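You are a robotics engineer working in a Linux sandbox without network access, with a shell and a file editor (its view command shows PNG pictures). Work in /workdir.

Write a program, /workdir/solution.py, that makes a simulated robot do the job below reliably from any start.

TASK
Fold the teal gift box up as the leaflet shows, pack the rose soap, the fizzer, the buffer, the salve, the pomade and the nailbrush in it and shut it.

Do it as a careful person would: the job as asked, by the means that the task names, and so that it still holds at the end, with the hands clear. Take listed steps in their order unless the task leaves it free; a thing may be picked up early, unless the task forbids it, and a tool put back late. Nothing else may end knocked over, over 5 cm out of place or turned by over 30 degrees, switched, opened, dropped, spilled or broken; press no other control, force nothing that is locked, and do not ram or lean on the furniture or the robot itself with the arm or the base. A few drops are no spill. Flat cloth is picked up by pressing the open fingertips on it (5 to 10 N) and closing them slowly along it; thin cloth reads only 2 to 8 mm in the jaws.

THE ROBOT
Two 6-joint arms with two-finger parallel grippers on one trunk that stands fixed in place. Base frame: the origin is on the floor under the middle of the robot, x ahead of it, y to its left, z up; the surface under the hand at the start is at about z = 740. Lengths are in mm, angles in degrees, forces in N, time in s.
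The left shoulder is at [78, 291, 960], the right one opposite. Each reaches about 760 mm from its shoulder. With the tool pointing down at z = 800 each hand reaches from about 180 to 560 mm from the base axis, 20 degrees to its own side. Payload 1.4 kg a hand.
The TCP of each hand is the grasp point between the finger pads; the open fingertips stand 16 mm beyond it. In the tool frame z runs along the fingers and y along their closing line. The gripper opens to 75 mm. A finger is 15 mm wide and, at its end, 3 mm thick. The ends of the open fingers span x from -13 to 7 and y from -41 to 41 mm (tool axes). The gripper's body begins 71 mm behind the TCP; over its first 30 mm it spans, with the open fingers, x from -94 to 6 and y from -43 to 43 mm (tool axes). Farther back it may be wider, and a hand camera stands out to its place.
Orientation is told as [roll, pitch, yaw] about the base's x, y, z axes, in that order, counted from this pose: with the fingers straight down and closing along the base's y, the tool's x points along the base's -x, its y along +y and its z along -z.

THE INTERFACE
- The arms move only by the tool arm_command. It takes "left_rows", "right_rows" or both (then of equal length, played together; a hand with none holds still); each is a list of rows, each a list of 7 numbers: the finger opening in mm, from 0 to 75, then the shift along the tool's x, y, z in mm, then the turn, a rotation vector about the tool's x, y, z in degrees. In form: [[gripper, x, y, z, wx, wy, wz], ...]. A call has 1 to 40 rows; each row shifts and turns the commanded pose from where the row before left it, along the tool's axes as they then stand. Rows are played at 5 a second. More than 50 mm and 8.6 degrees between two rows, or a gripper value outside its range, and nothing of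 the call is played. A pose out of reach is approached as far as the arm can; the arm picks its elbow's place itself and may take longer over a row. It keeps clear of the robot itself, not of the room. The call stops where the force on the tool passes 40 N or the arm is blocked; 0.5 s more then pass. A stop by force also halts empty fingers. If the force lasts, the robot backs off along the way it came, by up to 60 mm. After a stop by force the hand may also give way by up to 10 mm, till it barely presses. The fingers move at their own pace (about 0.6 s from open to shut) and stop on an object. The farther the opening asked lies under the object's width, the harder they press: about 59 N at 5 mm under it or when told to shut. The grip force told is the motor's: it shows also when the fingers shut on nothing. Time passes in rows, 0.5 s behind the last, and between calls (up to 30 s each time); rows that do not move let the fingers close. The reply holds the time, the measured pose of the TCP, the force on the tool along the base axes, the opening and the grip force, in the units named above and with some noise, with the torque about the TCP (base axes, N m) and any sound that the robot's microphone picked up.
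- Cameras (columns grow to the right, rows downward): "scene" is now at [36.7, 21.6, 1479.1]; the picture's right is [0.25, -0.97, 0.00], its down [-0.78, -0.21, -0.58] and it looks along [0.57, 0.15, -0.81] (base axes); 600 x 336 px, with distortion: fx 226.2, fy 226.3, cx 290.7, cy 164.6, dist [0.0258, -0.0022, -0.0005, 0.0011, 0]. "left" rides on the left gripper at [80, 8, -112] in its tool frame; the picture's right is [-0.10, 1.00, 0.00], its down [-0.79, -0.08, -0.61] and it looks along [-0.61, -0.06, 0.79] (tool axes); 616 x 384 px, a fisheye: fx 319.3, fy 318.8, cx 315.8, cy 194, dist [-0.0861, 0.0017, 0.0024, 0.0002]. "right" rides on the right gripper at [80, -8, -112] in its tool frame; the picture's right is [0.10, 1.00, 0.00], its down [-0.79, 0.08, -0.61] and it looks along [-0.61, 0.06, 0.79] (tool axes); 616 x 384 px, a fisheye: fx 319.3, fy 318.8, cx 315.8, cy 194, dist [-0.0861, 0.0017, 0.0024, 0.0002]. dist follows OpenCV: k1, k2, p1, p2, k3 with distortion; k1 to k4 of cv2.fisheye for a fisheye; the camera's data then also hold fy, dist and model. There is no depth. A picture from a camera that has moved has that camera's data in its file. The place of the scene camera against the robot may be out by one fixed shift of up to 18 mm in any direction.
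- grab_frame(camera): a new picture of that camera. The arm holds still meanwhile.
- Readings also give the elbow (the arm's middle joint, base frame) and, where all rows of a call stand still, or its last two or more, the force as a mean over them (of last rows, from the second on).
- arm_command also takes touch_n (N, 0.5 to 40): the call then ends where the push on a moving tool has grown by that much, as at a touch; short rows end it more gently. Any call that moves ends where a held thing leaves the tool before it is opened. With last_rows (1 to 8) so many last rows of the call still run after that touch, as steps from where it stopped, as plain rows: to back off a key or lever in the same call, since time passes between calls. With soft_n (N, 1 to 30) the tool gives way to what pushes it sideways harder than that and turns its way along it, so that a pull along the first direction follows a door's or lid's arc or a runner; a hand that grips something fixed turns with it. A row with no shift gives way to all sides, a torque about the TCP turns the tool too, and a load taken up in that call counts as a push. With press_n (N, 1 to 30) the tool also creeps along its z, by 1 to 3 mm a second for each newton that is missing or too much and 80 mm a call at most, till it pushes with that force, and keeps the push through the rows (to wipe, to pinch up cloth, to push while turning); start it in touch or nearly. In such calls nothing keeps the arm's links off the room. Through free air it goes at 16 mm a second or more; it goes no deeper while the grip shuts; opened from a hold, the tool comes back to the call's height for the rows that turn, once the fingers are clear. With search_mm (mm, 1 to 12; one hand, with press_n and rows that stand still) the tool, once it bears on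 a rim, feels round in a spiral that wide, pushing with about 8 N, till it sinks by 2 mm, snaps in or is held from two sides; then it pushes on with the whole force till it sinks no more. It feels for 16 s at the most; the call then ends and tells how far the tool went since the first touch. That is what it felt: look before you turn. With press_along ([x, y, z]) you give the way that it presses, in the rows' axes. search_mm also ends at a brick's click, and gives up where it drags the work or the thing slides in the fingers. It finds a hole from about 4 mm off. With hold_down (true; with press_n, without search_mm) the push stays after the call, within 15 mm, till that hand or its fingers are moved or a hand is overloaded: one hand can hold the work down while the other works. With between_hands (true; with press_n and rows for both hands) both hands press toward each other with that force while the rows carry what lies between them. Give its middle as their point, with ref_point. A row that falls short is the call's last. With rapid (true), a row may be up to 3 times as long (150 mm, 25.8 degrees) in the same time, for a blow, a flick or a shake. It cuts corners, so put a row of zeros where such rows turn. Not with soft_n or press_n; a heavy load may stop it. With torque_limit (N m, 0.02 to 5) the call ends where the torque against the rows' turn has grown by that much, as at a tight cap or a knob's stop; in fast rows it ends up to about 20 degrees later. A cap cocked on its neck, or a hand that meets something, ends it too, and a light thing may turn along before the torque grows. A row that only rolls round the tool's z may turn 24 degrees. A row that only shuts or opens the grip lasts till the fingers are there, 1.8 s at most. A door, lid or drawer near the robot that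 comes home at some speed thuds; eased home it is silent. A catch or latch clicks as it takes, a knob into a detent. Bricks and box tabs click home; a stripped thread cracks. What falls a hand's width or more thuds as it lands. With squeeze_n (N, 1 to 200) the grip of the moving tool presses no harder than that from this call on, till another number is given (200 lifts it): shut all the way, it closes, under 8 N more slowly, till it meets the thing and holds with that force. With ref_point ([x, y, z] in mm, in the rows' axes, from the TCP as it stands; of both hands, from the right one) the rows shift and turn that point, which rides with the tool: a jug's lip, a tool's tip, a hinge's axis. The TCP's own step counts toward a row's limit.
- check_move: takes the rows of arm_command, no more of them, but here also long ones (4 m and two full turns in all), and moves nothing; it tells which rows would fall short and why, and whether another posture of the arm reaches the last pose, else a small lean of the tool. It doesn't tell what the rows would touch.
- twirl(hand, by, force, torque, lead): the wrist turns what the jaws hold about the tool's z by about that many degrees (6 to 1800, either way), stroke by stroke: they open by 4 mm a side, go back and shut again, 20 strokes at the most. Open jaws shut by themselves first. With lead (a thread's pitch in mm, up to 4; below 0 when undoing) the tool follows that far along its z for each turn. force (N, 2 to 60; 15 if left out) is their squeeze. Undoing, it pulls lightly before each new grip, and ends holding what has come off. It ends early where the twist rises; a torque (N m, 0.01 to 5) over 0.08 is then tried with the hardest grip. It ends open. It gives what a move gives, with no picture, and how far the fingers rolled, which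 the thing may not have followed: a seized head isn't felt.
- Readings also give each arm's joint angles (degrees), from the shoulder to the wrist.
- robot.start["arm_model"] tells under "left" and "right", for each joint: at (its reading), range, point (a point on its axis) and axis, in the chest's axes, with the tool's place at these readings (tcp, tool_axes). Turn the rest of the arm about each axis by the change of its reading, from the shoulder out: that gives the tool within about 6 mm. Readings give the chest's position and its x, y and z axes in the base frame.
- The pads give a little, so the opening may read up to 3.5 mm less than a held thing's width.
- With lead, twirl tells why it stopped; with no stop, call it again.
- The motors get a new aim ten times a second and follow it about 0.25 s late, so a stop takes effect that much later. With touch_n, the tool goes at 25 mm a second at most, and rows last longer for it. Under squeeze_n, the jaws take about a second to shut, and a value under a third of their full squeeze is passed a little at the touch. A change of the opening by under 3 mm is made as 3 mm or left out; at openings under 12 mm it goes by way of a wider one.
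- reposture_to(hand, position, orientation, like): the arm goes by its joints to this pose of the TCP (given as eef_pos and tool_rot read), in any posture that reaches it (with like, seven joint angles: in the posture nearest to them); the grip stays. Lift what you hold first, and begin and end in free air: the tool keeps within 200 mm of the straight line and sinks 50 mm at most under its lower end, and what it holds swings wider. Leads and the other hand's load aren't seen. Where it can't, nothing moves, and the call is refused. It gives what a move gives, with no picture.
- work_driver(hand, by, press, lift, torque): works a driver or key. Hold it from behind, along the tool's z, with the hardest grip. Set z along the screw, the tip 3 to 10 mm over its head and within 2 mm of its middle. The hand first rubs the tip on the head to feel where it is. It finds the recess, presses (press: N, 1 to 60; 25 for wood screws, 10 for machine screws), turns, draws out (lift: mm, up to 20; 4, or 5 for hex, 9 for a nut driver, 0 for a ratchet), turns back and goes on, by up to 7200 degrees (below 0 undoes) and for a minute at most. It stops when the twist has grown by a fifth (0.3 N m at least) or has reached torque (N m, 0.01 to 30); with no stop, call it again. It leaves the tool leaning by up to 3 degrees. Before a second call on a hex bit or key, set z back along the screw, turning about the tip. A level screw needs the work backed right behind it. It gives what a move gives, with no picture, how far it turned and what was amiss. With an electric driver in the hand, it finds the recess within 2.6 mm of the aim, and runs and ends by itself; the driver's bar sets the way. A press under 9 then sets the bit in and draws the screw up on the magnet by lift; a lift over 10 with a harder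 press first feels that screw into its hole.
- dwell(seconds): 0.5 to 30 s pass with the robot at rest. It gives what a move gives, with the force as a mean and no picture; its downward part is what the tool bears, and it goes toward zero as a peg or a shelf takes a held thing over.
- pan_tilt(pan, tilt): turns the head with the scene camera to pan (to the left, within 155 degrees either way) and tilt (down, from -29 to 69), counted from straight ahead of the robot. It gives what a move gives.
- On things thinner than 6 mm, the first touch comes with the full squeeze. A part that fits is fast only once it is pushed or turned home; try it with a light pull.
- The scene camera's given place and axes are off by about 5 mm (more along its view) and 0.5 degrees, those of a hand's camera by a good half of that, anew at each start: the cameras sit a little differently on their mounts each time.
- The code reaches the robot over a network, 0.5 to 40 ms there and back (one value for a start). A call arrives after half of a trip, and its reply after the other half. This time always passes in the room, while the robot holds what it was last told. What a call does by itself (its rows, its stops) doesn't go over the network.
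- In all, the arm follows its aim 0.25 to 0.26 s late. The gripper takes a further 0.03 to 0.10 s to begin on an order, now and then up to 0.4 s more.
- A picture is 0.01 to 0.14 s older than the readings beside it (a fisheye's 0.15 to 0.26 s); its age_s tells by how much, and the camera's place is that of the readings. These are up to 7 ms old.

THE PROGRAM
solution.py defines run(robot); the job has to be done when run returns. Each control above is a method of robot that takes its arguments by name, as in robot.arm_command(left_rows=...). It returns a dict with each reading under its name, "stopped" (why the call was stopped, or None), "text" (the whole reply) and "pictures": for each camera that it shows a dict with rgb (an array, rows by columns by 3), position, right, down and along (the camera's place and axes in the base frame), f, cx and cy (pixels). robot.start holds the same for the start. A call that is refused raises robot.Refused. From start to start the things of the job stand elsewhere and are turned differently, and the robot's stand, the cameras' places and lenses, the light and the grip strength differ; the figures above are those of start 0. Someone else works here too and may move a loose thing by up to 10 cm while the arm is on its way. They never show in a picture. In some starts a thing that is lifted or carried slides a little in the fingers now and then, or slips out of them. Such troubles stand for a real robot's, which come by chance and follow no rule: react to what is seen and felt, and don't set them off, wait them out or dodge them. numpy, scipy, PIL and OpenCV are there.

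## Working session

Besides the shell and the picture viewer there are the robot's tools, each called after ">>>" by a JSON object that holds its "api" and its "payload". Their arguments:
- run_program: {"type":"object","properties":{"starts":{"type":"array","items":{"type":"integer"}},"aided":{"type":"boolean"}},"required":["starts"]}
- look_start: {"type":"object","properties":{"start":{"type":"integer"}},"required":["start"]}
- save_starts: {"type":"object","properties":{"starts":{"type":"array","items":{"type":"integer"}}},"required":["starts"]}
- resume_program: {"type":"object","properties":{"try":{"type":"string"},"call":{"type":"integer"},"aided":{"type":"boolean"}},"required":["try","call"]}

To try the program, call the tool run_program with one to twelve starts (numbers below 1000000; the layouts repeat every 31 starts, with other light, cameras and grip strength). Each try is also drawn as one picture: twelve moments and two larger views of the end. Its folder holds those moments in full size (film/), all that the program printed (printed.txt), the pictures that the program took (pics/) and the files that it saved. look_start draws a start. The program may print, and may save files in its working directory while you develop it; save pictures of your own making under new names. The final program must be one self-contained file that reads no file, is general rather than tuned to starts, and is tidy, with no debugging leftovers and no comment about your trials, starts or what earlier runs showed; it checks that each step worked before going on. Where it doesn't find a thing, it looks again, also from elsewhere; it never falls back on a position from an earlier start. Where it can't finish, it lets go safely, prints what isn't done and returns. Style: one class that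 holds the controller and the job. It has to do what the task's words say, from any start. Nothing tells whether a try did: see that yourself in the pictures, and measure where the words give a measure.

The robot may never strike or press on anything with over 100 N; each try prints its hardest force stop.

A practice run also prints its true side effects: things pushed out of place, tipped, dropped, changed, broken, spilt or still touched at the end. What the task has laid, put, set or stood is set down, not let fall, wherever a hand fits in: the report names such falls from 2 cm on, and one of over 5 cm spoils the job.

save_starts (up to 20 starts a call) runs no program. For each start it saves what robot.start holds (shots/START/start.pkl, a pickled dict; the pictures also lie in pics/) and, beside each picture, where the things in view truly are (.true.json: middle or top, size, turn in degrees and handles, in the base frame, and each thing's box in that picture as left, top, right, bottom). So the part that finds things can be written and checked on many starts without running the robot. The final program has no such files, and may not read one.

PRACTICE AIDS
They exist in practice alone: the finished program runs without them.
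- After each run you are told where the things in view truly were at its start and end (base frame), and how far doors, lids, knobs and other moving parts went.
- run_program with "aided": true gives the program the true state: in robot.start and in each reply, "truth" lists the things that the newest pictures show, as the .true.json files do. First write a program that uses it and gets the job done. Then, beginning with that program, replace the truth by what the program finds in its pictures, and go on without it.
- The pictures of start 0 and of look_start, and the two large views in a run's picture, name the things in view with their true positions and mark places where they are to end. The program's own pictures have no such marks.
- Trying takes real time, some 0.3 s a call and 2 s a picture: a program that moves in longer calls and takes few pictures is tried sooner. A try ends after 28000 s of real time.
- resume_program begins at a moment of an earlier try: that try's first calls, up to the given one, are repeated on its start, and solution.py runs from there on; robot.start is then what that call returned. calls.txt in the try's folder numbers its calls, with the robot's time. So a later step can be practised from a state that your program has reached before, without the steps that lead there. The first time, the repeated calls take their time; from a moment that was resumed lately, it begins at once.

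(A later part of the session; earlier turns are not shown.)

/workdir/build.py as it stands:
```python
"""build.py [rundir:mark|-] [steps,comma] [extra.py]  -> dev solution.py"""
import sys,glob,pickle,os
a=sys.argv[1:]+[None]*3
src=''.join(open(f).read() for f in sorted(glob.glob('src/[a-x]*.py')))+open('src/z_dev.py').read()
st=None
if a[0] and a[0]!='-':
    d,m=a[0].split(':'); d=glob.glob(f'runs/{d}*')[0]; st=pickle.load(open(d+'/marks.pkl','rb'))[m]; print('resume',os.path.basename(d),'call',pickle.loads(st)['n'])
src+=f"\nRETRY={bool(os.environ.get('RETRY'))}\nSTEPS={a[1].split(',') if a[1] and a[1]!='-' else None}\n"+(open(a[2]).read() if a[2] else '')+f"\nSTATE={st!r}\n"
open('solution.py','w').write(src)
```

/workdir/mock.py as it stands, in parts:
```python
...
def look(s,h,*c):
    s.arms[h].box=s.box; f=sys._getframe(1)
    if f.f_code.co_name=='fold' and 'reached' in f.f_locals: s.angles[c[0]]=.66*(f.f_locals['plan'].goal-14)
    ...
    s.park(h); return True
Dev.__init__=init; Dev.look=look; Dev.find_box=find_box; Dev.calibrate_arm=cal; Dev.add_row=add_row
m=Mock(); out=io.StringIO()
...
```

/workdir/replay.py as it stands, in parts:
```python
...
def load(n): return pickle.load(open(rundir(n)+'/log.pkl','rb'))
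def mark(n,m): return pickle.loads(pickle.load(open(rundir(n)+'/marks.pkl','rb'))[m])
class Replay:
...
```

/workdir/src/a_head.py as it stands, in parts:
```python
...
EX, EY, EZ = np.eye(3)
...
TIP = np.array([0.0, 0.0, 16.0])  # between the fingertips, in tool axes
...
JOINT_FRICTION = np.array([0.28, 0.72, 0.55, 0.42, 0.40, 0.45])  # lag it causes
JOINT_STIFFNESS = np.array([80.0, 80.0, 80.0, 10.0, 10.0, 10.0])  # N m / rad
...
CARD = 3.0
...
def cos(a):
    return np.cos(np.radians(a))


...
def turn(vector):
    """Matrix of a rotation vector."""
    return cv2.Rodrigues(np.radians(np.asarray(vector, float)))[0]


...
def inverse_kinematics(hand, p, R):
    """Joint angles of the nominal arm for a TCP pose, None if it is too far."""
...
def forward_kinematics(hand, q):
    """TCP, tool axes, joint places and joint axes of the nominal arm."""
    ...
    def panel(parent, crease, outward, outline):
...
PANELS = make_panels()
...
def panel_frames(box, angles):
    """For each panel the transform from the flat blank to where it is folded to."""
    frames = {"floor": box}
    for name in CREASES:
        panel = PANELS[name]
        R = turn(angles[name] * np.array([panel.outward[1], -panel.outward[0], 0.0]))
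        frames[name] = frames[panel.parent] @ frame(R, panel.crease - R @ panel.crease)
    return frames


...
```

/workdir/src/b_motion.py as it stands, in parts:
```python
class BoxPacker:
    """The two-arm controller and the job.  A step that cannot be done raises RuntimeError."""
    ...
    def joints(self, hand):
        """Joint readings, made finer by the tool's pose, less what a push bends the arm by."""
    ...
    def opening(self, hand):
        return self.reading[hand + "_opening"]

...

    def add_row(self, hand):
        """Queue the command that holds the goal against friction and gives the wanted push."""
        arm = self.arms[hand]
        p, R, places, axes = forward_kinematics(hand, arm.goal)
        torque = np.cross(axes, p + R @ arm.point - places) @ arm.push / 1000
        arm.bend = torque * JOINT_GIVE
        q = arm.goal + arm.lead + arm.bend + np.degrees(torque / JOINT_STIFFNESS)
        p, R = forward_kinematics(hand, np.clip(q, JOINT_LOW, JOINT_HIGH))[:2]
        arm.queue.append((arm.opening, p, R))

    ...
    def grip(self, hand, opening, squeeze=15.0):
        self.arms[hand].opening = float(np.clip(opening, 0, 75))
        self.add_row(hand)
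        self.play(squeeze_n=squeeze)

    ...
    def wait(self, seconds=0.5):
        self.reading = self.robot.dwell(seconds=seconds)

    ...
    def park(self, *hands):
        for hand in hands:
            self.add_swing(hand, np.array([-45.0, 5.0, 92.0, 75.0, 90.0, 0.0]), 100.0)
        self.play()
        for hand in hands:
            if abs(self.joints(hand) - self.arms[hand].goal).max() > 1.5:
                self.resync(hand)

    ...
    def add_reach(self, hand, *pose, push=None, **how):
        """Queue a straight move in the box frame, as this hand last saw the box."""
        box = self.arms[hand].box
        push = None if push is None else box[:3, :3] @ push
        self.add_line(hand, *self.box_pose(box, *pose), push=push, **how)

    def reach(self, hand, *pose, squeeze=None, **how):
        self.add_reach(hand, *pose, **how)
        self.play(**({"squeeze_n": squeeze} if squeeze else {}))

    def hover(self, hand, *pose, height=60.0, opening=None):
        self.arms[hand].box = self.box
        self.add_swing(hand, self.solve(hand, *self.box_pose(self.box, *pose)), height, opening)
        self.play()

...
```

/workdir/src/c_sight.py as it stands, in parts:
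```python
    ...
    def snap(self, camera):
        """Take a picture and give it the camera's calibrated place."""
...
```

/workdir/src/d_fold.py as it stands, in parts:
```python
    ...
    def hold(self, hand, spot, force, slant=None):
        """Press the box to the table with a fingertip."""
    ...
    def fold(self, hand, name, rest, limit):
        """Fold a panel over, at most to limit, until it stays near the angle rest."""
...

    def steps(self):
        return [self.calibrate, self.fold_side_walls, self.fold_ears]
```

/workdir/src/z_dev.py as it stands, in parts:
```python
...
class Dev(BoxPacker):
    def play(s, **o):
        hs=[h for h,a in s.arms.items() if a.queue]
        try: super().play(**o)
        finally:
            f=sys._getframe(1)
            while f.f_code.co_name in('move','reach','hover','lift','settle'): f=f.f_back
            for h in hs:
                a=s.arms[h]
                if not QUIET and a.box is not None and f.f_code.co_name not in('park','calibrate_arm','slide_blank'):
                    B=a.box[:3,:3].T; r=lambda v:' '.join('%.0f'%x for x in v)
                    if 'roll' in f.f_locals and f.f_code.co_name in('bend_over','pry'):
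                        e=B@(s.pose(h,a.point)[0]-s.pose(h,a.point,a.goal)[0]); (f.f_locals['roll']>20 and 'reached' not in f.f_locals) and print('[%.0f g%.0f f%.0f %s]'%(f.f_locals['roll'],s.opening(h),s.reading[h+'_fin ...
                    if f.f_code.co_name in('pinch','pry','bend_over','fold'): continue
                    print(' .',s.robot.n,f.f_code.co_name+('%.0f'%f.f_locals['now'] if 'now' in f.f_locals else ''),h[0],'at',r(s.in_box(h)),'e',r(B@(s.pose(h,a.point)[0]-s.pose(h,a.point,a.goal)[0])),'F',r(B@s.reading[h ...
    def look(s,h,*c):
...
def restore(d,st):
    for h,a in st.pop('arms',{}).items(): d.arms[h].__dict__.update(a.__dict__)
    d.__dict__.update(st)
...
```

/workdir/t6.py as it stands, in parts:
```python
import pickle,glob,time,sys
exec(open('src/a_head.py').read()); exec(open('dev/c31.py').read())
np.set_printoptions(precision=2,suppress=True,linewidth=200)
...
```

>>> {"api": "resume_program", "payload": {"try": "042_start31", "call": 297, "aided": true}}

```text
start 31: the program ran to its end; ended at 812 s after 80 calls; force stops 0; side effects: none; picture: runs/044_start31/film.png
truly, at the start (base frame, mm): teal gift box middle [359.0, 27.0, 741.0], turned -3.0 degrees; rose soap middle [613.0, -288.0, 750.0], turned -164.0 degrees; teal gift box inside top [359.0, 28.0, 743.0], turned -3.0 degrees; fizzer middle [375.0, -283.0, 750.0], turned 110.0 degrees; buffer middle [538.0, 491.0, 750.0], turned -153.0 degrees; salve middle [450.0, -396.0, 749.0], turned -7.0 degrees; pomade middle [365.0, 473.0, 749.0], turned -169.0 degrees; nailbrush middle [549.0, 362.0, 750.0], turned -120.0 degrees; teal gift box lid flap middle [375.0, 330.0, 741.0], turned to 0.0 degrees (shut 90.0, open 0.0); teal gift box left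 lid wing middle [260.0, 243.0, 741.0], turned to 0.0 degrees (shut 90.0, open 0.0); teal gift box lid middle [370.0, 234.0, 741.0], turned to 0.0 degrees (shut 90.0, open 0.0); teal gift box inner wall middle [351.0, -135.0, 741.0], turned to -0.0 degrees (shut 90.0, open 0.0); teal gift box wall top middle [352.0, -107.0, 741.0], turned to -0.0 degrees (shut 90.0, open 0.0); teal gift box left back ear middle [244.0, 139.0, 741.0], turned to 0.0 degrees (shut 90.0, open 0.0); teal gift box right lid wing middle [481.0, 231.0, 741.0], turned to 0.0 degrees (shut 90.0, open 0.0); teal gift box front wall middle [354.0, -79.0, 741.0], turned to -0.0 degrees (shut 90.0, open 0.0)
truly, at the end (base frame, mm): teal gift box middle [374.0, 5.0, 742.0], turned -1.0 degrees; rose soap middle [613.0, -288.0, 750.0], turned -164.0 degrees; teal gift box inside top [374.0, 6.0, 743.0], turned -1.0 degrees; fizzer middle [378.0, -337.0, 750.0], turned 90.0 degrees; buffer middle [538.0, 491.0, 750.0], turned -153.0 degrees; salve middle [450.0, -396.0, 749.0], turned -7.0 degrees; pomade middle [365.0, 473.0, 749.0], turned -169.0 degrees; nailbrush middle [549.0, 362.0, 750.0], turned -120.0 degrees; teal gift box lid flap middle [381.0, 308.0, 742.0], turned to 0.1 degrees (shut 90.0, open 0.0); teal gift box left lid wing middle [268.0, 217.0, 742.0], turned to 0.1 degrees (shut 90.0, open 0.0); teal gift box lid middle [379.0, 212.0, 741.0], turned to 0.0 degrees (shut 90.0, open 0.0)
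truly, parts that move: teal gift box lid flap turns from 90 (shut) to 0 (open) degrees: 0 at the start, 0 to 0.1 on the way, 0.1 at the end; teal gift box left lid wing turns from 90 (shut) to 0 (open) degrees: 0 at the start, 0 to 0.1 on the way, 0.1 at the end; teal gift box lid turns from 90 (shut) to 0 (open) degrees: 0 at the start, 0 to 0.7 on the way, 0 at the end; teal gift box inner wall turns from 90 (shut) to 0 (open) degrees: -0 at the start, -0 to 0.2 on the way, 0.2 at the end; teal gift box wall top turns from 90 (shut) to 0 (open) degrees: -0 at the start, -0.1 to 0.4 on the way, -0 at the end; teal gift box left back ear turns from 90 (shut) to 0 (open) degrees: 0 at the start, 0 to 143.5 on the way, 73.1 at the end; teal gift box right lid wing turns from 90 (shut) to 0 (open) degrees: 0 at the start, 0 to 0.4 on the way, 0.4 at the end; teal gift box front wall turns from 90 (shut) to 0 (open) degrees: -0 at the start, -0.6 to 1 on the way, -0.2 at the end
at 101 -114 54 e 2 2 5 F -4 -3 -2 g52/50 f0 
 . 329 fold_ear r at 102 -114 52 e 2 2 3 F 8 3 -1 g52/50 f0 
 . 330 grip r at 95 -114 50 e -5 2 1 F -4 -3 -1 g6/5 f0 box=377,4,y1,t0 far front ear=16
 . 332 fold_ear145 r at 86 -47 58 e 3 -0 6 F -0 0 -0 g5/5 f2 box=376,2,y1,t0 far front ear=145 far wall=80
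 . 333 fold_ear75 r at 72 -88 103 e 3 0 4 F 4 2 -1 g50/50 f0 far front ear=76 far wall=76
 look 335 r q0.92 far front ear~76(76) 
 . 336 fold_ear r at -78 -112 95 e 5 -1 4 F 4 3 -1 g60/60 f0 
 look 338 r q0.99 near front ear~2(0) 
 . 339 fold_ear r at -93 -118 52 e 4 -2 3 F 1 0 1 g51/50 f0 
 . 340 fold_ear r at -97 -115 49 e 0 0 -0 F 1 -1 2 g51/50 f0 
L . 342 grip r at -96 -114 47 e 1 2 -2 F 2 -3 2 g5/5 f2 box=371,2,y0,t0 near front ear=15 near wall=89
 . 344 fold_ear145 r at -84 -48 50 e -3 -1 -1 F 1 -0 0 g5/5 f2 near front ear=140 near wall=84
 . 345 fold_ear75 r at -66 -89 98 e -1 -1 -0 F -1 1 -3 g50/50 f0 near front ear=72 near wall=80
 look 347 r q0.78 near front ear~72(72) 
 . 348 withdraw l at -0 200 73 e 0 -0 -2 F -1 1 -2 g0/0 f45 
 . 349 withdraw r at -59 -87 99 e -0 -1 -0 F 0 -0 -2 g50/50 f0 
 . 351 hold r at 4 -159 96 e -1 -2 -1 F 1 -1 1 g0/0 f4 
 look 353 r q0.87 
 . 354 hold r at -3 -162 5 e -3 -2 2 F 2 0 16 g0/0 f5 
 . 355 fold_ear l at 84 114 73 e 2 -2 0 F -5 3 1 g60/60 f0 
 look 357 l q0.97 far back ear~-1(0) 
 . 358 fold_ear l at 99 113 48 e 1 -3 -1 F -2 0 1 g51/50 f0 
 . 359 grip l at 98 113 44 e -1 -3 -5 F -2 0 -0 g6/5 f0 box=375,3,y-2,t0 far back ear=15
 . 361 fold_ear145 l at 82 46 51 e -1 -1 -0 F 4 -1 1 g5/5 f0 far back ear=144 far wall=84
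 . 362 fold_ear75 l at 67 87 98 e -1 -1 -1 F -5 4 -2 g50/50 f0 far back ear=76 far wall=77
 look 364 l q0.98 far back ear~75(76) 
 . 365 fold_ear l at -82 110 90 e 1 -1 -1 F 3 -1 -1 g60/60 f0 
 look 367 l q0.87 near back ear~1(0) 
 . 368 fold_ear l at -97 116 46 e 1 1 -3 F -0 -0 2 g51/50 f0 
 . 369 grip l at -92 115 44 e 6 -1 -5 F 1 -0 0 g4/5 f2 box=374,5,y-1,t0 near back ear=17 near wall=84
 . 371 fold_ear145 l at -81 49 47 e 0 2 -4 F 5 -3 -0 g4/5 f2 near back ear=144 near wall=82
 . 372 fold_ear75 l at -64 90 96 e 2 2 -2 F -1 2 -2 g50/50 f0 near back ear=73 near wall=78
 look 374 l q0.75 near back ear~73(73) 
 . 375 withdraw l at -63 87 96 e 2 2 -2 F 1 -1 -2 g50/50 f0 
 . 376 withdraw r at -1 -161 75 e -1 -1 0 F -2 -1 -2 g0/0 f5 
== end 377
last {'box': array([374.,   5.,  -1.,   0.]), 'far wall': 77, 'near wall': 78, 'far front ear': 76, 'near front ear': 72, 'far back ear': 76, 'near back ear': 73}
```

```bash
cd /workdir && python3 - <<'E'
p='src/a_head.py'; s=open(p).read()
s=s.replace('''    """For each panel the transform from the flat blank to where it is folded to."""
''','''    """For each panel the transform from the flat blank to where it is folded to.

    The inner wall's angle is shared between the creases on both sides of the rim.
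    """
''').replace('''        R = turn(angles[name] * np.array([panel.outward[1], -panel.outward[0], 0.0]))
''','''        angle = angles["inner wall"] / 2 if name in ("rim", "inner wall") else angles[name]
        R = turn(angle * np.array([panel.outward[1], -panel.outward[0], 0.0]))
''')
open(p,'w').write(s)
p='src/d_fold.py'; s=open(p).read()
s=s[:s.index("    def steps(self)")]+'''    def crease_inner_wall(self):
        self.fold(self.front_hand, "inner wall", 75, 165)
        self.park(self.front_hand)

    @staticmethod
    def front_pose(angle, radius, roll, gap, height=0.0):
        """The outer fingertip lies against the front wall, and the other one is rolled up."""
        wall = PANELS["front wall"]
        tip = wall.crease + turn(-angle * EX) @ [0.0, -radius, -CARD / 2] + height * EZ
        R = turn(roll * EX)
        return tip, R @ -EZ, -EX, R @ EY * -gap / 2

    def fold_front(self):
        """Raise the front wall with one finger and roll the inner wall in with the other."""
        hand, pose = self.front_hand, self.front_pose
        self.hold(self.lid_hand, (-20, 35), 20.0, (turn(-38 * EX) @ -EZ, -EX))
        self.hover(hand, *pose(0, 66, 40, 75, 60), opening=75.0)
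        self.look(hand, "inner wall")
        self.reach(hand, *pose(0, 66, 40, 75, 7), step=10.0)
        self.reach(hand, *pose(0, 66, 40, 75, 2), push=-3 * EZ, step=1.5)
        self.reach(hand, *pose(0, 50, 40, 75, 2), push=4 * EY - EZ, step=3.0)
        for angle in range(10, 91, 20):
            radius = np.interp(angle, [10, 50], [48, 38])
            self.reach(hand, *pose(angle, radius, 40, 75), push=5 * EY + EZ * cos(angle), step=4.0)
        self.snap(hand)
        for radius, roll, gap in ((38, 40, 65), (38, 40, 55), (38, 40, 45), (36, 25, 41), (32, 12, 37), (26, 3, 30), (20, 0, 22), (15, 0, 14)):
            self.reach(hand, *pose(90, radius, roll, gap), opening=gap, push=5 * EY - 2 * EZ, step=4.0, squeeze=20.0)
        self.reach(hand, *pose(90, 10, 0, 10), opening=0.0, push=2 * EY, squeeze=30.0)
        self.wait(1.0)
        self.grip(hand, 30.0)
        self.reach(hand, *pose(90, 70, 10, 10), push=0 * EY)
        self.snap(hand)

    def steps(self):
        return [self.calibrate, self.fold_side_walls, self.fold_ears, self.crease_inner_wall, self.fold_front]
'''
open(p,'w').write(s)
E
python3 build.py 044:end crease_inner_wall,fold_front && N=30 python3 mock.py
```

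```text
resume 044_start31 call 377
FAILED 420 AttributeError("'Mock' object has no attribute 'grab_frame'") [('fold_front', 1084), ('snap', 652), ('f', 1105)]
call 9 {'right box': (-3, 21, 'inner wall')} ['pry:961', 'pinch:946', 'fold:995 inner wall']
call 10 {'right box': (2, 21, 'inner wall')} ['pry:964', 'pinch:946', 'fold:995 inner wall']
call 18 {'right box': (-3, 27, 'inner wall')} ['bend_over:977', 'pinch:946', 'fold:995 inner wall']
call 19 {'right box': (-5, 27, 'inner wall')} ['bend_over:977', 'pinch:946', 'fold:995 inner wall']
call 20 {'right box': (6, 27, 'inner wall')} ['bend_over:977', 'pinch:946', 'fold:995 inner wall']
call 37 {'right box': (-5, 27, 'inner wall')} ['fold_front:1083']
call 38 {'right box': (-4, 27, 'inner wall')} ['fold_front:1083']
calls 40 time 887 warnings 7
```

```bash
cd /workdir && sed -i 's/^Dev.__init__=init;/Dev.snap=lambda s,c:None; Dev.__init__=init;/' mock.py && N=30 python3 mock.py | tail -12
```

```text
call 9 {'right box': (-3, 21, 'inner wall')} ['pry:961', 'pinch:946', 'fold:995 inner wall']
call 10 {'right box': (2, 21, 'inner wall')} ['pry:964', 'pinch:946', 'fold:995 inner wall']
call 18 {'right box': (-3, 27, 'inner wall')} ['bend_over:977', 'pinch:946', 'fold:995 inner wall']
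call 19 {'right box': (-5, 27, 'inner wall')} ['bend_over:977', 'pinch:946', 'fold:995 inner wall']
call 20 {'right box': (6, 27, 'inner wall')} ['bend_over:977', 'pinch:946', 'fold:995 inner wall']
call 37 {'right box': (-5, 27, 'inner wall')} ['fold_front:1083']
call 38 {'right box': (-4, 27, 'inner wall')} ['fold_front:1083']
calls 51 time 895 warnings 7
```

>>> {"api": "resume_program", "payload": {"try": "044_start31", "call": 377, "aided": true}}

```text
start 31: the program ran to its end; ended at 979 s after 96 calls; force stops 0; side effects: gift is still touched; gift right back ear is still touched; picture: runs/045_start31/film.png
truly, at the start (base frame, mm): teal gift box middle [359.0, 27.0, 741.0], turned -3.0 degrees; rose soap middle [613.0, -288.0, 750.0], turned -164.0 degrees; teal gift box inside top [359.0, 28.0, 743.0], turned -3.0 degrees; fizzer middle [375.0, -283.0, 750.0], turned 110.0 degrees; buffer middle [538.0, 491.0, 750.0], turned -153.0 degrees; salve middle [450.0, -396.0, 749.0], turned -7.0 degrees; pomade middle [365.0, 473.0, 749.0], turned -169.0 degrees; nailbrush middle [549.0, 362.0, 750.0], turned -120.0 degrees; teal gift box lid flap middle [375.0, 330.0, 741.0], turned to 0.0 degrees (shut 90.0, open 0.0); teal gift box left lid wing middle [260.0, 243.0, 741.0], turned to 0.0 degrees (shut 90.0, open 0.0); teal gift box lid middle [370.0, 234.0, 741.0], turned to 0.0 degrees (shut 90.0, open 0.0); teal gift box inner wall middle [351.0, -135.0, 741.0], turned to -0.0 degrees (shut 90.0, open 0.0); teal gift box wall top middle [352.0, -107.0, 741.0], turned to -0.0 degrees (shut 90.0, open 0.0); teal gift box left back ear middle [244.0, 139.0, 741.0], turned to 0.0 degrees (shut 90.0, open 0.0); teal gift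 box right lid wing middle [481.0, 231.0, 741.0], turned to 0.0 degrees (shut 90.0, open 0.0); teal gift box front wall middle [354.0, -79.0, 741.0], turned to -0.0 degrees (shut 90.0, open 0.0)
truly, at the end (base frame, mm): teal gift box middle [389.0, 9.0, 741.0], turned -6.0 degrees; rose soap middle [613.0, -288.0, 750.0], turned -164.0 degrees; teal gift box inside top [389.0, 10.0, 743.0], turned -6.0 degrees; fizzer middle [378.0, -337.0, 750.0], turned 90.0 degrees; buffer middle [538.0, 491.0, 750.0], turned -153.0 degrees; salve middle [450.0, -396.0, 749.0], turned -7.0 degrees; pomade middle [365.0, 473.0, 749.0], turned -169.0 degrees; nailbrush middle [549.0, 362.0, 750.0], turned -120.0 degrees; teal gift box left back ear middle [321.0, 102.0, 771.0], turned to 72.7 degrees (shut 90.0, open 0.0); teal gift box inner wall middle [375.0, -125.0, 776.0], turned to 79.6 degrees (shut 90.0, open 0.0); teal gift box back wall middle [399.0, 114.0, 742.0], turned to 0.0 degrees (shut 90.0, open 0.0); teal gift box front wall middle [378.0, -97.0, 746.0], turned to 10.5 degrees (shut 90.0, open 0.0); teal gift box left side middle [287.0, 18.0, 766.0], turned to 78.0 degrees (shut 90.0, open 0.0); teal gift box wall top middle [376.0, -124.0, 751.0], turned to 3.9 degrees (shut 90.0, open 0.0); teal gift box left front ear middle [306.0, -71.0, 771.0], turned to 71.8 degrees (shut 90.0, open 0.0); teal gift box right front ear middle [449.0, -83.0, 768.0], turned to 75.9 degrees (shut 90.0, open 0.0)
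truly, parts that move: teal gift box lid flap turns from 90 (shut) to 0 (open) degrees: 0 at the start, 0 to 0.1 on the way, 0.1 at the end; teal gift box left lid wing turns from 90 (shut) to 0 (open) degrees: 0 at the start, 0 to 0.1 on the way, 0.1 at the end; teal gift box lid turns from 90 (shut) to 0 (open) degrees: 0 at the start, 0 to 0.7 on the way, -0 at the end; teal gift box inner wall turns from 90 (shut) to 0 (open) degrees: -0 at the start, -0 to 139.7 on the way, 79.6 at the end; teal gift box wall top turns from 90 (shut) to 0 (open) degrees: -0 at the start, -0.6 to 15.7 on the way, 3.9 at the end; teal gift box left back ear turns from 90 (shut) to 0 (open) degrees: 0 at the start, 0 to 143.5 on the way, 72.7 at the end; teal gift box right lid wing turns from 90 (shut) to 0 (open) degrees: 0 at the start, 0 to 0.4 on the way, 0.4 at the end; teal gift box front wall turns from 90 (shut) to 0 (open) degrees: -0 at the start, -0.6 to 27.4 on the way, 10.5 at the end
) box=379,4,y-5,t0 inner wall=56 rim=1
[21 g46 f0 94 7][28 g42 f0 103][35 g38 f0 111 9][42 g34 f0 119][46 g30 f0 125][46 g30 f0 ] look 424 r q0.91 inner wall~70(68) box=381,5,y-5,t0 inner wall=68 rim=1
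[21 g44 f0 107 0][28 g40 f0 115][35 g34 f0 128 9][42 g28 f0 136 7 76 74][46 g26 f0 140 75][46 g26 f0 ] look 441 r q0.86 inner wall~80(79) box=379,6,y-5,t0 inner wall=79 rim=1 near front ear=72
== fold_front from call 442 t=929
 . 443 hold l at -16 48 91 e -2 1 -2 F 1 1 2 g0/0 f0 
 look 445 l q0.92 
 . 446 hold l at -21 36 6 e -1 1 4 F -3 2 26 g0/0 f0 box=386,5,y-6,t0 far back ear=74 far wall=88
 . 447 fold_front r at -0 -122 84 e -0 -3 -0 F 3 -0 2 g75/75 f0 
 look 449 r q0.72 inner wall~80(79) 
 . 450 fold_front r at -3 -153 7 e -3 -6 -0 F -2 1 2 g75/75 f0 
 . 451 fold_front r at -2 -153 3 e -2 -5 1 F 3 -2 5 g75/75 f0 
 . 452 fold_front r at 2 -137 2 e 2 -5 0 F -3 -7 3 g75/75 f1 
 . 453 fold_front r at 2 -135 9 e 2 -6 1 F 0 -6 -3 g75/75 f0 front wall=9
 . 454 fold_front r at 2 -133 17 e 3 -13 -4 F -0 -9 -4 g75/75 f1 front wall=17
 . 455 fold_front r at 2 -132 19 e 2 -25 -11 F 1 -11 -5 g75/75 f0 
 . 456 fold_front r at 2 -130 22 e 2 -34 -14 F -0 -10 -3 g75/75 f0 front wall=22
 . 457 fold_front r at 2 -129 23 e 2 -45 -16 F -3 -15 2 g75/75 f0 far front ear=78
 . 460 fold_front r at 2 -127 23 e 2 -44 -17 F 4 -13 4 g66/65 f5 box=388,7,y-6,t0
 . 461 fold_front r at 3 -126 21 e 3 -43 -18 F -2 -12 4 g57/55 f5 front wall=20 far front ear=76
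 . 462 fold_front r at 3 -127 20 e 3 -44 -20 F -1 -12 4 g46/45 f5 front wall=18
 . 463 fold_front r at 3 -126 24 e 3 -42 -14 F -2 -14 -0 g41/41 f6 front wall=23
 . 464 fold_front r at 3 -124 26 e 3 -41 -7 F -4 -14 1 g38/37 f5 front wall=26 far front ear=78
 . 465 fold_front r at 3 -124 27 e 3 -41 -1 F -3 -18 2 g31/30 f6 
 . 466 fold_front r at 3 -126 24 e 3 -42 2 F -4 -16 3 g23/22 f6 inner wall=81 rim=3 front wall=24
 . 467 fold_front r at 3 -128 19 e 3 -45 2 F -1 -12 5 g15/14 f7 inner wall=83 front wall=19 far front ear=76
 . 468 fold_front r at 3 -128 18 e 4 -45 7 F -1 -11 5 g8/0 f19 inner wall=80 rim=12 front wall=17
 . 470 grip r at 3 -119 17 e 4 -35 5 F -1 -6 3 g30/30 f3 box=388,9,y-6,t0 inner wall=77 rim=5 front wall=15
 . 471 fold_front r at -1 -92 73 e -1 -9 1 F 2 1 -1 g30/30 f0 inner wall=81 front wall=10
== end 473
last {'box': array([388.,   9.,  -6.,   0.]), 'far front ear': 76, 'near front ear': 72, 'far wall': 88, 'near wall': 78, 'far back ear': 74, 'near back ear': 73, 'inner wall': 81, 'rim': 5, 'front wall': 10}
```

```bash
cd /workdir && head -c 1500 runs/045_start31/printed.txt; python3 - <<'E'
from replay import *
st,log=load('045')
for n,k,A,o in log:
    if 384<=n<=441 and k=='arm_command':
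        T={t['name'][14:]:t.get('now') for t in o.get('truth',[])}
        print(n,[T.get(x) for x in('inner wall','wall top','front wall')],o['right_opening'],o['right_finger_force'],np.array(o['right_force']))
E
ls runs/045_start31/pics | tail -12
```

```text
== crease_inner_wall from call 377 t=812
 look 380 r q0.91 inner wall~-3(0) box=374,5,y-1,t0 far front ear=76 near front ear=72 far wall=77 near wall=78 far back ear=76
[30 g44 f15 28][45 g43 f12 44][58 g42 f14 58] look 392 r q0.89 inner wall~20(26) box=374,1,y-1,t0 inner wall=26 rim=-1
[30 g34 f11 68 78]L[45 g23 f0 98 6 -0 79 76][58 g22 f0 108 10] look 407 r q0.85 inner wall~57(56) box=379,4,y-5,t0 inner wall=56 rim=1
[21 g46 f0 94 7][28 g42 f0 103][35 g38 f0 111 9][42 g34 f0 119][46 g30 f0 125][46 g30 f0 ] look 424 r q0.91 inner wall~70(68) box=381,5,y-5,t0 inner wall=68 rim=1
[21 g44 f0 107 0][28 g40 f0 115][35 g34 f0 128 9][42 g28 f0 136 7 76 74][46 g26 f0 140 75][46 g26 f0 ] look 441 r q0.86 inner wall~80(79) box=379,6,y-5,t0 inner wall=79 rim=1 near front ear=72
== fold_front from call 442 t=929
 . 443 hold l at -16 48 91 e -2 1 -2 F 1 1 2 g0/0 f0 
 look 445 l q0.92 
 . 446 hold l at -21 36 6 e -1 1 4 F -3 2 26 g0/0 f0 box=386,5,y-6,t0 far back ear=74 far wall=88
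 . 447 fold_front r at -0 -122 84 e -0 -3 -0 F 3 -0 2 g75/75 f0 
 look 449 r q0.72 inner wall~80(79) 
 . 450 fold_front r at -3 -153 7 e -3 -6 -0 F -2 1 2 g75/75 f0 
 . 451 fold_front r at -2 -153 3 e -2 -5 1 F 3 -2 5 g75/75 f0 
 . 452 fold_front r at 2 -137 2 e 2 -5 0 F -3 -7 3 g75/75 f1 
 . 453 fold_front r at 2 -135 9 e 2 -6 1 F 0 -6 -3 g75/75 f0 front wall=9
 . 454 fold_front r at 2 -133 17 e 3 -13 -4 F -0 -9 -4 g75/75 f1 front wall=17
 . 455 fold_front r at 2 -132 19 e 2 -25 -11 F 1 -11 -5 g75/75 f0 
 . 45385 [5.2, 0.0, -0.1] 46.8 16.6 [-2.7 -3.  21. ]
386 [14.4, 3.3, -0.1] 46.3 15.1 [-3.5 -5.5 21.3]
387 [28.1, 4.5, -0.1] 43.7 14.6 [-0.1 -2.8 21.1]
388 [43.9, 3.5, -0.1] 43.2 11.8 [-2.2 -5.5 21.6]
389 [57.8, 2.2, -0.1] 42.4 14.5 [-1.7 -4.2 21.8]
390 [25.9, -0.6, -0.3] 74.9 0.0 [ 3.   2.  -1.3]
393 [25.9, -0.6, -0.3] 60.1 0.0 [-1.6 -0.1  1.1]
394 [25.9, -0.6, -0.3] 60.1 0.1 [-5.  -0.2  0.8]
395 [25.9, -0.6, -0.3] 60.1 0.1 [ 0.9  0.1 -2. ]
396 [25.9, 0.2, -0.0] 59.8 0.0 [-0.6 -0.2 23.7]
397 [26.3, -0.0, -0.0] 44.7 21.3 [-2.3 -2.4 21.4]
399 [30.1, -0.0, -0.0] 44.5 16.0 [-3.3 -1.6 22.1]
400 [45.2, 1.1, -0.1] 40.6 9.2 [-3.1 -3.5 20.3]
401 [68.1, 2.2, -0.1] 33.8 10.6 [ 0.1 -1.  19.9]
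402 [86.3, 7.4, 2.1] 23.9 2.1 [2.6 0.6 1. ]
403 [98.1, 5.5, -0.1] 22.6 0.0 [-1.6 -4.2 22.3]
404 [108.5, 9.8, -0.1] 22.4 0.2 [-2.4 -6.1 23. ]
405 [55.5, 1.3, 0.9] 74.9 0.0 [ 1.3  1.3 -0.7]
408 [55.5, 1.3, 0.9] 74.9 0.1 [-1.7 -1.7  3.8]
409 [55.5, 1.3, 0.9] 74.9 0.0 [-0.6 -0.6 -2. ]
410 [55.5, 1.3, 0.9] 74.9 0.0 [-0.3 -0.2 -2.4]
411 [55.4, 1.3, -0.0] 74.6 0.1 [-3.9 -2.5 24.7]
412 [64.4, 2.8, 0.0] 58.0 3.6 [-1.3 -1.3 21.7]
413 [73.7, 4.1, 0.0] 53.0 0.1 [-2.9 -6.  23.6]
414 [81.3, 5.2, 0.0] 49.9 0.0 [-2.  -6.  22.8]
415 [86.1, 6.0, 0.0] 49.7 0.1 [-2.  -5.3 22.9]
416 [94.5, 7.3, 0.0] 46.0 0.1 [-2.4 -4.5 22.3]
417 [102.9, 8.5, 0.0] 42.4 0.0 [-2.6 -5.7 23. ]
418 [110.8, 9.2, 0.0] 38.5 0.0 [-1.5 -6.1 22.8]
419 [118.8, 9.3, 0.0] 34.3 0.0 [-1.  -5.7 22.7]
420 [124.8, 9.8, 0.0] 30.4 0.0 [-2.2 -7.3 21.1]
421 [124.8, 9.7, 0.0] 30.4 0.1 [-1.6 -6.3 23. ]
422 [68.2, 1.4, 0.0] 74.9 0.0 [ 4.4  2.4 -0.4]
425 [68.2, 1.4, 0.0] 74.9 0.0 [-0.4 -0.4  2.2]
426 [68.2, 1.4, 0.0] 74.9 0.1 [-1.5 -1.1 -1.7]
427 [68.2, 1.4, 0.0] 74.9 0.1 [ 0.3 -1.4 -1.6]
428 [68.2, 1.4, -0.0] 74.6 0.0 [-4.5 -4.2 23.7]
429 [72.1, 1.8, 0.0] 57.7 0.1 [-3.6 -3.9 22.9]
430 [84.3, 3.6, 0.0] 49.7 0.1 [-1.9 -4.3 23.4]
431 [88.5, 4.4, 0.0] 49.4 0.0 [-3.4 -4.4 22.3]
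432 [94.5, 6.5, 4.8] 47.1 3.7 [-2.4 -5.  22.4]
433 [106.6, 7.7, 0.0] 43.9 0.1 [-2.4 -5.7 21.8]
434 [114.9, 7.7, 0.0] 40.3 0.0 [-2.2 -6.1 22.4]
435 [127.5, 8.6, 0.0] 33.8 0.1 [-2.3 -6.1 22.5]
436 [136.2, 7.0, 0.0] 28.3 0.0 [-2.  -5.2 22.1]
437 [139.7, 6.5, 0.0] 26.0 0.0 [-0.4 -3.7 22.8]
438 [139.7, 6.5, 0.0] 26.0 0.1 [ 0.  -2.4 22.7]
439 [79.4, 1.4, 0.0] 74.9 0.1 [ 6.3  4.9 -1.4]
481_right.json
481_right.png
499_right.json
499_right.png
503_left.json
503_left.png
507_right.json
507_right.png
518_right.json
518_right.png
532_right.json
532_right.png
```

```bash
cd /workdir && sed -i 's/self.hold(self.lid_hand, (-20, 35), 20.0, (turn(-38 \* EX) @ -EZ, -EX))/self.hold(self.lid_hand, (-15, 30), 20.0, (turn(-18 * EX) @ -EZ, -EX))/' src/d_fold.py && python3 build.py 045:fold_front fold_front && N=30 python3 mock.py
```

```text
resume 045_start31 call 442
call 8 {'right box': (-2, 27, 'inner wall')} ['fold_front:1083']
call 9 {'right box': (-6, 27, 'inner wall')} ['fold_front:1083']
call 10 {'right box': (4, 27, 'inner wall')} ['fold_front:1083']
calls 22 time 962 warnings 3
```

>>> {"api": "resume_program", "payload": {"try": "045_start31", "call": 442, "aided": true}}

```text
start 31: the program ran to its end; ended at 980 s after 31 calls; force stops 0; side effects: gift is still touched; gift inner is still touched; picture: runs/046_start31/film.png
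truly, at the start (base frame, mm): teal gift box middle [359.0, 27.0, 741.0], turned -3.0 degrees; rose soap middle [613.0, -288.0, 750.0], turned -164.0 degrees; teal gift box inside top [359.0, 28.0, 743.0], turned -3.0 degrees; fizzer middle [375.0, -283.0, 750.0], turned 110.0 degrees; buffer middle [538.0, 491.0, 750.0], turned -153.0 degrees; salve middle [450.0, -396.0, 749.0], turned -7.0 degrees; pomade middle [365.0, 473.0, 749.0], turned -169.0 degrees; nailbrush middle [549.0, 362.0, 750.0], turned -120.0 degrees; teal gift box lid flap middle [375.0, 330.0, 741.0], turned to 0.0 degrees (shut 90.0, open 0.0); teal gift box left lid wing middle [260.0, 243.0, 741.0], turned to 0.0 degrees (shut 90.0, open 0.0); teal gift box lid middle [370.0, 234.0, 741.0], turned to 0.0 degrees (shut 90.0, open 0.0); teal gift box inner wall middle [351.0, -135.0, 741.0], turned to -0.0 degrees (shut 90.0, open 0.0); teal gift box wall top middle [352.0, -107.0, 741.0], turned to -0.0 degrees (shut 90.0, open 0.0); teal gift box left back ear middle [244.0, 139.0, 741.0], turned to 0.0 degrees (shut 90.0, open 0.0); teal gift box right lid wing middle [481.0, 231.0, 741.0], turned to 0.0 degrees (shut 90.0, open 0.0); teal gift box front wall middle [354.0, -79.0, 741.0], turned to -0.0 degrees (shut 90.0, open 0.0)
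truly, at the end (base frame, mm): teal gift box middle [381.0, 13.0, 741.0], turned -5.0 degrees; rose soap middle [613.0, -288.0, 750.0], turned -164.0 degrees; teal gift box inside top [381.0, 14.0, 743.0], turned -5.0 degrees; fizzer middle [378.0, -337.0, 750.0], turned 90.0 degrees; buffer middle [538.0, 491.0, 750.0], turned -153.0 degrees; salve middle [450.0, -396.0, 749.0], turned -7.0 degrees; pomade middle [365.0, 473.0, 749.0], turned -169.0 degrees; nailbrush middle [549.0, 362.0, 750.0], turned -120.0 degrees; teal gift box inner wall middle [371.0, -106.0, 791.0], turned to 85.4 degrees (shut 90.0, open 0.0); teal gift box wall top middle [370.0, -114.0, 768.0], turned to 2.3 degrees (shut 90.0, open 0.0); teal gift box front wall middle [372.0, -90.0, 754.0], turned to 30.1 degrees (shut 90.0, open 0.0); teal gift box back wall middle [390.0, 118.0, 742.0], turned to 0.0 degrees (shut 90.0, open 0.0); teal gift box left back ear middle [311.0, 105.0, 772.0], turned to 72.7 degrees (shut 90.0, open 0.0); teal gift box left front ear middle [298.0, -68.0, 772.0], turned to 71.9 degrees (shut 90.0, open 0.0); teal gift box left side middle [278.0, 21.0, 765.0], turned to 75.4 degrees (shut 90.0, open 0.0); teal gift box right front ear middle [447.0, -79.0, 771.0], turned to 75.7 degrees (shut 90.0, open 0.0)
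truly, parts that move: teal gift box lid flap turns from 90 (shut) to 0 (open) degrees: 0 at the start, 0 to 0.1 on the way, 0.1 at the end; teal gift box left lid wing turns from 90 (shut) to 0 (open) degrees: 0 at the start, 0 to 0.1 on the way, 0.1 at the end; teal gift box lid turns from 90 (shut) to 0 (open) degrees: 0 at the start, 0 to 0 on the way, 0 at the end; teal gift box inner wall turns from 90 (shut) to 0 (open) degrees: -0 at the start, -0 to 139.7 on the way, 85.4 at the end; teal gift box wall top turns from 90 (shut) to 0 (open) degrees: -0 at the start, -0.6 to 13.2 on the way, 2.3 at the end; teal gift box left back ear turns from 90 (shut) to 0 (open) degrees: 0 at the start, 0 to 73.1 on the way, 72.7 at the end; teal gift box right lid wing turns from 90 (shut) to 0 (open) degrees: 0 at the start, 0 to 0 on the way, 0 at the end; teal gift box front wall turns from 90 (shut) to 0 (open) degrees: -0 at the start, -0.3 to 41.2 on the way, 30.1 at the end
== fold_front from call 442 t=929
 . 443 hold l at -8 37 96 e 1 1 -0 F -4 2 1 g0/0 f0 box=379,6,y-5,t0 near back ear=73 near wall=78 far back ear=75 far wall=78 near front ear=72 far front ear=76
 look 445 l q0.93 inner wall=79
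 . 446 hold l at -17 32 5 e -2 1 2 F 1 2 24 g0/0 f0 
 . 447 fold_front r at -1 -123 83 e -1 -4 -1 F 4 -0 -0 g75/75 f0 
 look 449 r q0.76 inner wall~80(79) 
 . 450 fold_front r at 0 -152 8 e 0 -5 1 F 2 -0 1 g75/75 f0 
 . 451 fold_front r at -1 -153 2 e -1 -6 0 F -3 -2 5 g75/75 f0 
 . 452 fold_front r at 4 -137 2 e 4 -5 0 F -3 -7 3 g75/75 f0 
 . 453 fold_front r at 4 -136 9 e 4 -7 1 F 1 -7 -3 g75/75 f1 front wall=8
 . 454 fold_front r at 4 -134 17 e 4 -14 -4 F 0 -8 -5 g75/75 f0 front wall=16
 . 455 fold_front r at 4 -131 22 e 4 -24 -8 F 0 -11 -2 g75/75 f0 front wall=21
 . 456 fold_front r at 3 -124 33 e 3 -28 -4 F -0 -14 2 g75/75 f0 front wall=34
 . 457 fold_front r at 4 -121 36 e 4 -38 -4 F -0 -17 8 g75/75 f0 front wall=38
 . 460 fold_front r at 4 -119 36 e 4 -36 -3 F 0 -15 11 g66/65 f4 box=380,8,y-5,t0
 . 461 fold_front r at 4 -119 35 e 4 -36 -5 F 3 -14 9 g55/55 f4 box=380,10,y-5,t0 front wall=36
 . 462 fold_front r at 5 -120 31 e 5 -37 -9 F -2 -14 9 g45/45 f4 front wall=32
 . 463 fold_front r at 5 -116 37 e 5 -33 -1 F -2 -14 7 g41/41 f5 box=381,12,y-5,t0 front wall=40
 . 464 fold_front r at 4 -115 38 e 4 -32 4 F -2 -13 7 g38/37 f5 front wall=41
 . 465 fold_front r at 4 -117 34 e 4 -34 6 F -4 -15 7 g31/30 f6 front wall=36
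 . 466 fold_front r at 5 -121 29 e 5 -38 7 F 3 -10 6 g23/22 f6 front wall=30
 . 467 fold_front r at 5 -124 23 e 5 -41 6 F 3 -8 7 g15/14 f6 inner wall=81 rim=2 front wall=23
 . 468 fold_front r at 5 -126 20 e 5 -43 9 F -1 -9 6 g6/0 f24 inner wall=74 rim=12 front wall=20
 . 470 grip r at 5 -116 17 e 5 -33 5 F -1 -6 4 g30/30 f3 inner wall=77 rim=2 front wall=18
 . 471 fold_front r at 0 -94 69 e 0 -11 -2 F 1 1 -2 g30/30 f0 inner wall=85 front wall=30 near wall=75
== end 473
last {'box': array([381.,  12.,  -5.,   0.]), 'near back ear': 73, 'near wall': 75, 'far back ear': 75, 'far wall': 78, 'near front ear': 72, 'far front ear': 76, 'inner wall': 85, 'front wall': 30, 'rim': 2}
```

```bash
cd /workdir && python3 - <<'E'
p='src/b_motion.py'; s=open(p).read()
s=s.replace('''    def add_row(self, hand):
''','''    def force(self, hand):
        """The push at the tool's working point, from how far each joint trails its command."""
        arm = self.arms[hand]
        q = self.joints(hand) + arm.bend
        p, R, places, axes = forward_kinematics(hand, q)
        levers = np.cross(axes, p + R @ arm.point - places) / 1000
        lag = np.degrees(levers) / (JOINT_STIFFNESS * JOINT_FRICTION)[:, None]
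        return np.linalg.pinv(lag) @ ((inverse_kinematics(hand, *arm.command) - q) / JOINT_FRICTION)

    def add_row(self, hand):
''')
open(p,'w').write(s)
p='src/z_dev.py'; s=open(p).read()
s=s.replace("r(B@s.reading[h+'_force'])","r(B@s.force(h))")
open(p,'w').write(s)
E
cat > fo.py <<'E'
"""fo.py run mark hand a b names...: forces from joint lag"""
import sys
from replay import *
run_,mk,h,a,b=sys.argv[1:6]; a,b=int(a),int(b)
r=Replay(run_); d=BoxPacker(r); st=mark(run_,mk); n0=st.pop('n'); restore(d,st); arm=d.arms[h]
for n,k,A,o in r.log:
    if n<=n0 or k!='arm_command': continue
    d.reading=o
    for row in A.get(h+'_rows',[]):
        p,R=arm.command; arm.command=p+R@row[1:4],R@turn(row[4:])
    arm.bend=np.zeros(6)
    if o['stopped']: arm.command=forward_kinematics(h,d.joints(h))[:2]
    if a<=n<=b:
        T={t['name'][14:]:t.get('now') for t in o.get('truth',[])}
        B=d.box[:3,:3].T; R=d.pose(h)[1]
        arm.point=TIP+np.array([0,1,0])*d.opening(h)/2*-np.sign((B@R)[1,1])*float(os.environ.get('S',1))
        print(n,B@d.force(h),'lag',inverse_kinematics(h,*arm.command)-d.joints(h),[T.get(x) for x in sys.argv[6:]],o[h+'_opening'],o[h+'_finger_force'])
E
python3 fo.py 046 fold_front right 447 471 'front wall' 'wall top' 'inner wall' 'left side' 'right side' 'left front ear' 'right front ear'
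```

```text
447 [-0.6  2.8 -2.7] lag [ 0.6  1.1  0.1 -0.6 -1.   0.8] [0.0, 1.4, 79.4, 78.0, None, 71.8, 75.8] 74.9 0.1
450 [-0.4  3.7 -4. ] lag [ 0.7  1.1  0.5 -1.3 -1.   1. ] [0.0, 1.4, 79.4, 78.0, None, 71.8, 75.8] 74.9 0.0
451 [-0.6  3.5 -6.6] lag [ 0.7  2.   0.2 -1.1  0.4  0.4] [0.0, 1.4, 79.4, 78.0, None, 71.8, 75.8] 74.9 0.2
452 [-0.7  6.9 -5. ] lag [ 1.8  1.  -0.9 -2.1 -2.9  1.6] [0.0, 1.3, 79.4, 78.0, None, 71.8, 75.8] 74.9 0.1
453 [-0.7  7.5 -1.6] lag [ 2.1 -0.8 -1.1 -2.4 -5.1  2.3] [7.6, 1.3, 79.4, 78.0, None, 71.8, 75.8] 74.9 0.9
454 [-0.8  8.7 -1.3] lag [ 2.5 -1.1 -1.3 -3.  -6.3  2.9] [16.1, 1.3, 79.4, 78.0, None, 71.8, 75.8] 74.9 0.3
455 [-1.1 10.7 -1.4] lag [ 3.  -0.8 -1.8 -3.8 -8.1  3.2] [21.2, 1.3, 79.4, 78.0, None, 71.8, 75.8] 74.9 0.2
456 [-0.7 13.  -4.3] lag [ 3.3 -0.  -1.6 -6.  -8.5  3.5] [34.4, 1.3, 79.4, 78.0, None, 71.8, 75.8] 74.9 0.5
457 [ -0.6  16.9 -10.2] lag [ 4.2  1.3 -1.7 -8.5 -9.   3.7] [38.0, 1.3, 79.4, 78.0, None, 71.8, 75.8] 74.9 0.0
460 [ -0.4  16.4 -10.8] lag [ 3.3  2.5 -0.1 -8.5 -8.7  2.4] [38.3, 1.3, 79.4, 77.6, None, 71.9, 75.8] 65.8 4.0
461 [-0.4 16.5 -9.3] lag [ 3.2  2.5 -0.2 -8.2 -9.3  2.6] [36.4, 1.3, 79.4, 77.6, None, 71.8, 75.8] 55.4 3.9
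462 [-0.6 16.5 -8.6] lag [ 3.4  2.  -0.3 -7.6 -9.3  3.1] [31.6, 1.3, 79.4, 77.6, None, 71.8, 75.8] 45.2 3.9
463 [-1.7 12.3 -8.7] lag [ 3.3  2.  -1.4 -6.8 -8.3  3.6] [39.5, 1.3, 79.4, 77.5, None, 71.9, 75.8] 40.8 4.8
464 [-1.9 10.2 -5.6] lag [ 2.9  2.3 -2.1 -7.  -8.9  3.2] [41.2, 1.3, 79.4, 76.9, None, 72.2, 75.7] 37.7 5.0
465 [-1.8 10.1 -4.1] lag [ 3.   2.1 -2.3 -7.6 -9.2  3.5] [36.1, 1.3, 79.4, 76.8, None, 71.9, 75.7] 31.2 5.8
466 [-2.  10.8 -4.9] lag [  3.    1.8  -1.8  -8.7 -10.2   3.4] [30.4, 1.4, 79.6, 76.8, None, 71.9, 75.7] 23.1 6.0
467 [-2.3 10.8 -7.4] lag [  2.5   1.8  -1.   -9.3 -10.8   3.1] [23.2, 1.6, 81.0, 76.8, None, 71.9, 75.7] 15.1 6.3
468 [-2.5  8.4 -7.2] lag [ 2.   1.7 -0.3 -7.  -9.   2.1] [19.8, 11.7, 74.4, 76.8, None, 71.9, 75.7] 6.2 24.1
470 [-1.9  6.6 -5.7] lag [ 1.7  1.4 -0.3 -5.6 -6.9  2.1] [18.4, 1.8, 77.3, 76.8, None, 71.9, 75.7] 30.2 2.9
471 [-0.6  1.8  1.7] lag [ 0.1 -0.7  0.2 -0.4 -2.4  0.5] [30.1, 2.3, 85.3, 75.4, None, 71.9, 75.7] 29.9 0.2
```

```bash
cd /workdir && cat > t10.py <<'E'
import sys
from replay import *
run_,mk,h='045','crease_inner_wall','right'
r=Replay(run_); d=BoxPacker(r); st=mark(run_,mk); n0=st.pop('n'); restore(d,st); arm=d.arms[h]
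np.set_printoptions(precision=2)
for n,k,A,o in r.log:
    if k=='grab_frame': continue
    d.reading=o
    for row in A.get(h+'_rows',[]):
        p,R=arm.command; arm.command=p+R@row[1:4],R@turn(row[4:])
    arm.bend=np.zeros(6)
    if o['stopped']: arm.command=forward_kinematics(h,d.joints(h))[:2]
    if k=='dwell':
        q=d.joints(h); p,R,P,Ax=forward_kinematics(h,q)
        tau=np.cross(Ax,p-P)@o[h+'_force']/1000+Ax@o[h+'_moment']
        print(n,inverse_kinematics(h,*arm.command)-q,-np.degrees(tau/JOINT_STIFFNESS))
print(o['text'])
E
python3 t10.py; grep -l check_move runs/*/calls.txt | head -3
```

```text
379 [ 0.15  0.6  -0.23 -0.5   0.36  0.45] [ 0.04 -0.23 -0.61 -3.54 -0.17  0.52]
384 [-0.02  5.37  2.05 -6.29  3.98  0.15] [ 0.39  4.63  1.32 -9.88  4.02 -0.08]
391 [-0.42 -0.61  0.31 -0.51 -0.54 -0.31] [-0.04  0.19  0.83  5.12  0.25 -0.81]
398 [ 0.32  5.42  2.05 -5.52  5.36  0.34] [ 0.31  4.86  1.72 -8.09  4.37  0.55]
406 [-0.09 -0.54 -1.18  2.17  1.31 -0.76] [ 0.05  0.24  1.04  6.3  -0.23 -0.59]
423 [ 0.09 -0.86 -0.79  1.89  1.3  -0.58] [-0.1   0.24  0.96  5.62  0.58 -1.12]
440 [ 0.25 -0.53 -1.3   2.26  1.41 -0.54] [-0.11  0.37  1.    5.3   0.68 -0.92]
444 [ 1.54 -1.25 -4.02  3.07  1.6   0.66] [-0.06 -0.39 -0.45 -0.19  0.16 -0.23]
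448 [ 0.5  -0.03 -1.1   2.72  1.1  -0.64] [ 0.34  0.39  0.4   0.74 -0.23 -0.06]
458 [ 4.02 -0.8  -3.44 -4.02 -9.16  2.91] [  2.87  -1.01  -2.36 -11.54 -11.97   4.06]
469 [ 2.21  1.05 -1.1  -5.1  -6.62  1.55] [ 2.19  0.67 -0.67 -8.16 -7.32  1.53]
472 [ 0.48 -0.28 -1.36  2.    1.   -0.22] [ 0.1   0.24  0.81  4.75 -0.34 -0.63]
taken
```

```bash
cd /workdir && python3 - <<'E'
p='src/d_fold.py'; s=open(p).read()
a=s.index("        for angle in range(10, 91, 20):"); b=s.index("        self.snap(hand)\n        for radius")
s=s[:a]+'''        for angle in range(10, 91, 10):
            radius = np.interp(angle, [10, 50], [50, 43])
            push = turn(-angle * EX) @ [0, 3 * cos(angle), 3 + angle / 13]
            self.add_reach(self.lid_hand, *holder, push=-24 * EZ - 0.7 * push * EY)
            self.reach(hand, *pose(angle, radius, 40, 75), push=push, step=4.0)
'''+s[b:]
s=s.replace('''        self.hold(self.lid_hand, (-15, 30), 20.0, (turn(-18 * EX) @ -EZ, -EX))
''','''        holder = np.array([-15, 30, CARD]), turn(-18 * EX) @ -EZ, -EX
        self.hold(self.lid_hand, holder[0][:2], 20.0, holder[1:])
''')
s=s.replace("((38, 40, 65), (38, 40, 55), (38, 40, 45), (36, 25, 41), (32, 12, 37), (26, 3, 30), (20, 0, 22), (15, 0, 14))","((43, 40, 65), (43, 40, 55), (43, 40, 45), (43, 25, 41), (42, 12, 37), (38, 3, 33), (28, 0, 28), (20, 0, 22), (15, 0, 14))")
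s=s.replace("push=5 * EY - 2 * EZ, step=4.0, squeeze=20.0","push=10 * EY - 2 * EZ, step=4.0, squeeze=20.0").replace("opening=0.0, push=2 * EY, squeeze=30.0","opening=0.0, push=8 * EY, squeeze=30.0")
open(p,'w').write(s)
p='src/z_dev.py'; s=open(p).read()
s=s.replace("            for h in hs:\n","            for h in hs[-1:]:\n")
open(p,'w').write(s)
E
cat > e1.py <<'E'
def exp(s):
    print(s.robot.r.check_move(right_rows=[[75,0,0,0,0,0,0],[75,900,0,0,0,0,0]])['text']); print(s.arms['right'].command[0], s.reading['right_eef_pos'])
    s.robot.n+=1
E
python3 build.py 045:fold_front fold_front,exp e1.py && N=30 python3 mock.py
```

```text
resume 045_start31 call 442
FAILED 443 LinAlgError('SVD did not converge') [('fold_front', 1085), ('hold', 848), ('hover', 639), ('play', 1145), ('force', 487), ('pinv', 2281), ('svd', 1862), ('_raise_linalgerror_svd_nonconvergence', 172)]
calls 1 time 936 warnings 0solution.py:486: RuntimeWarning: divide by zero encountered in divide
  lag = np.degrees(levers) / (JOINT_STIFFNESS * JOINT_FRICTION)[:, None]
solution.py:486: RuntimeWarning: invalid value encountered in divide
  lag = np.degrees(levers) / (JOINT_STIFFNESS * JOINT_FRICTION)[:, None]
```

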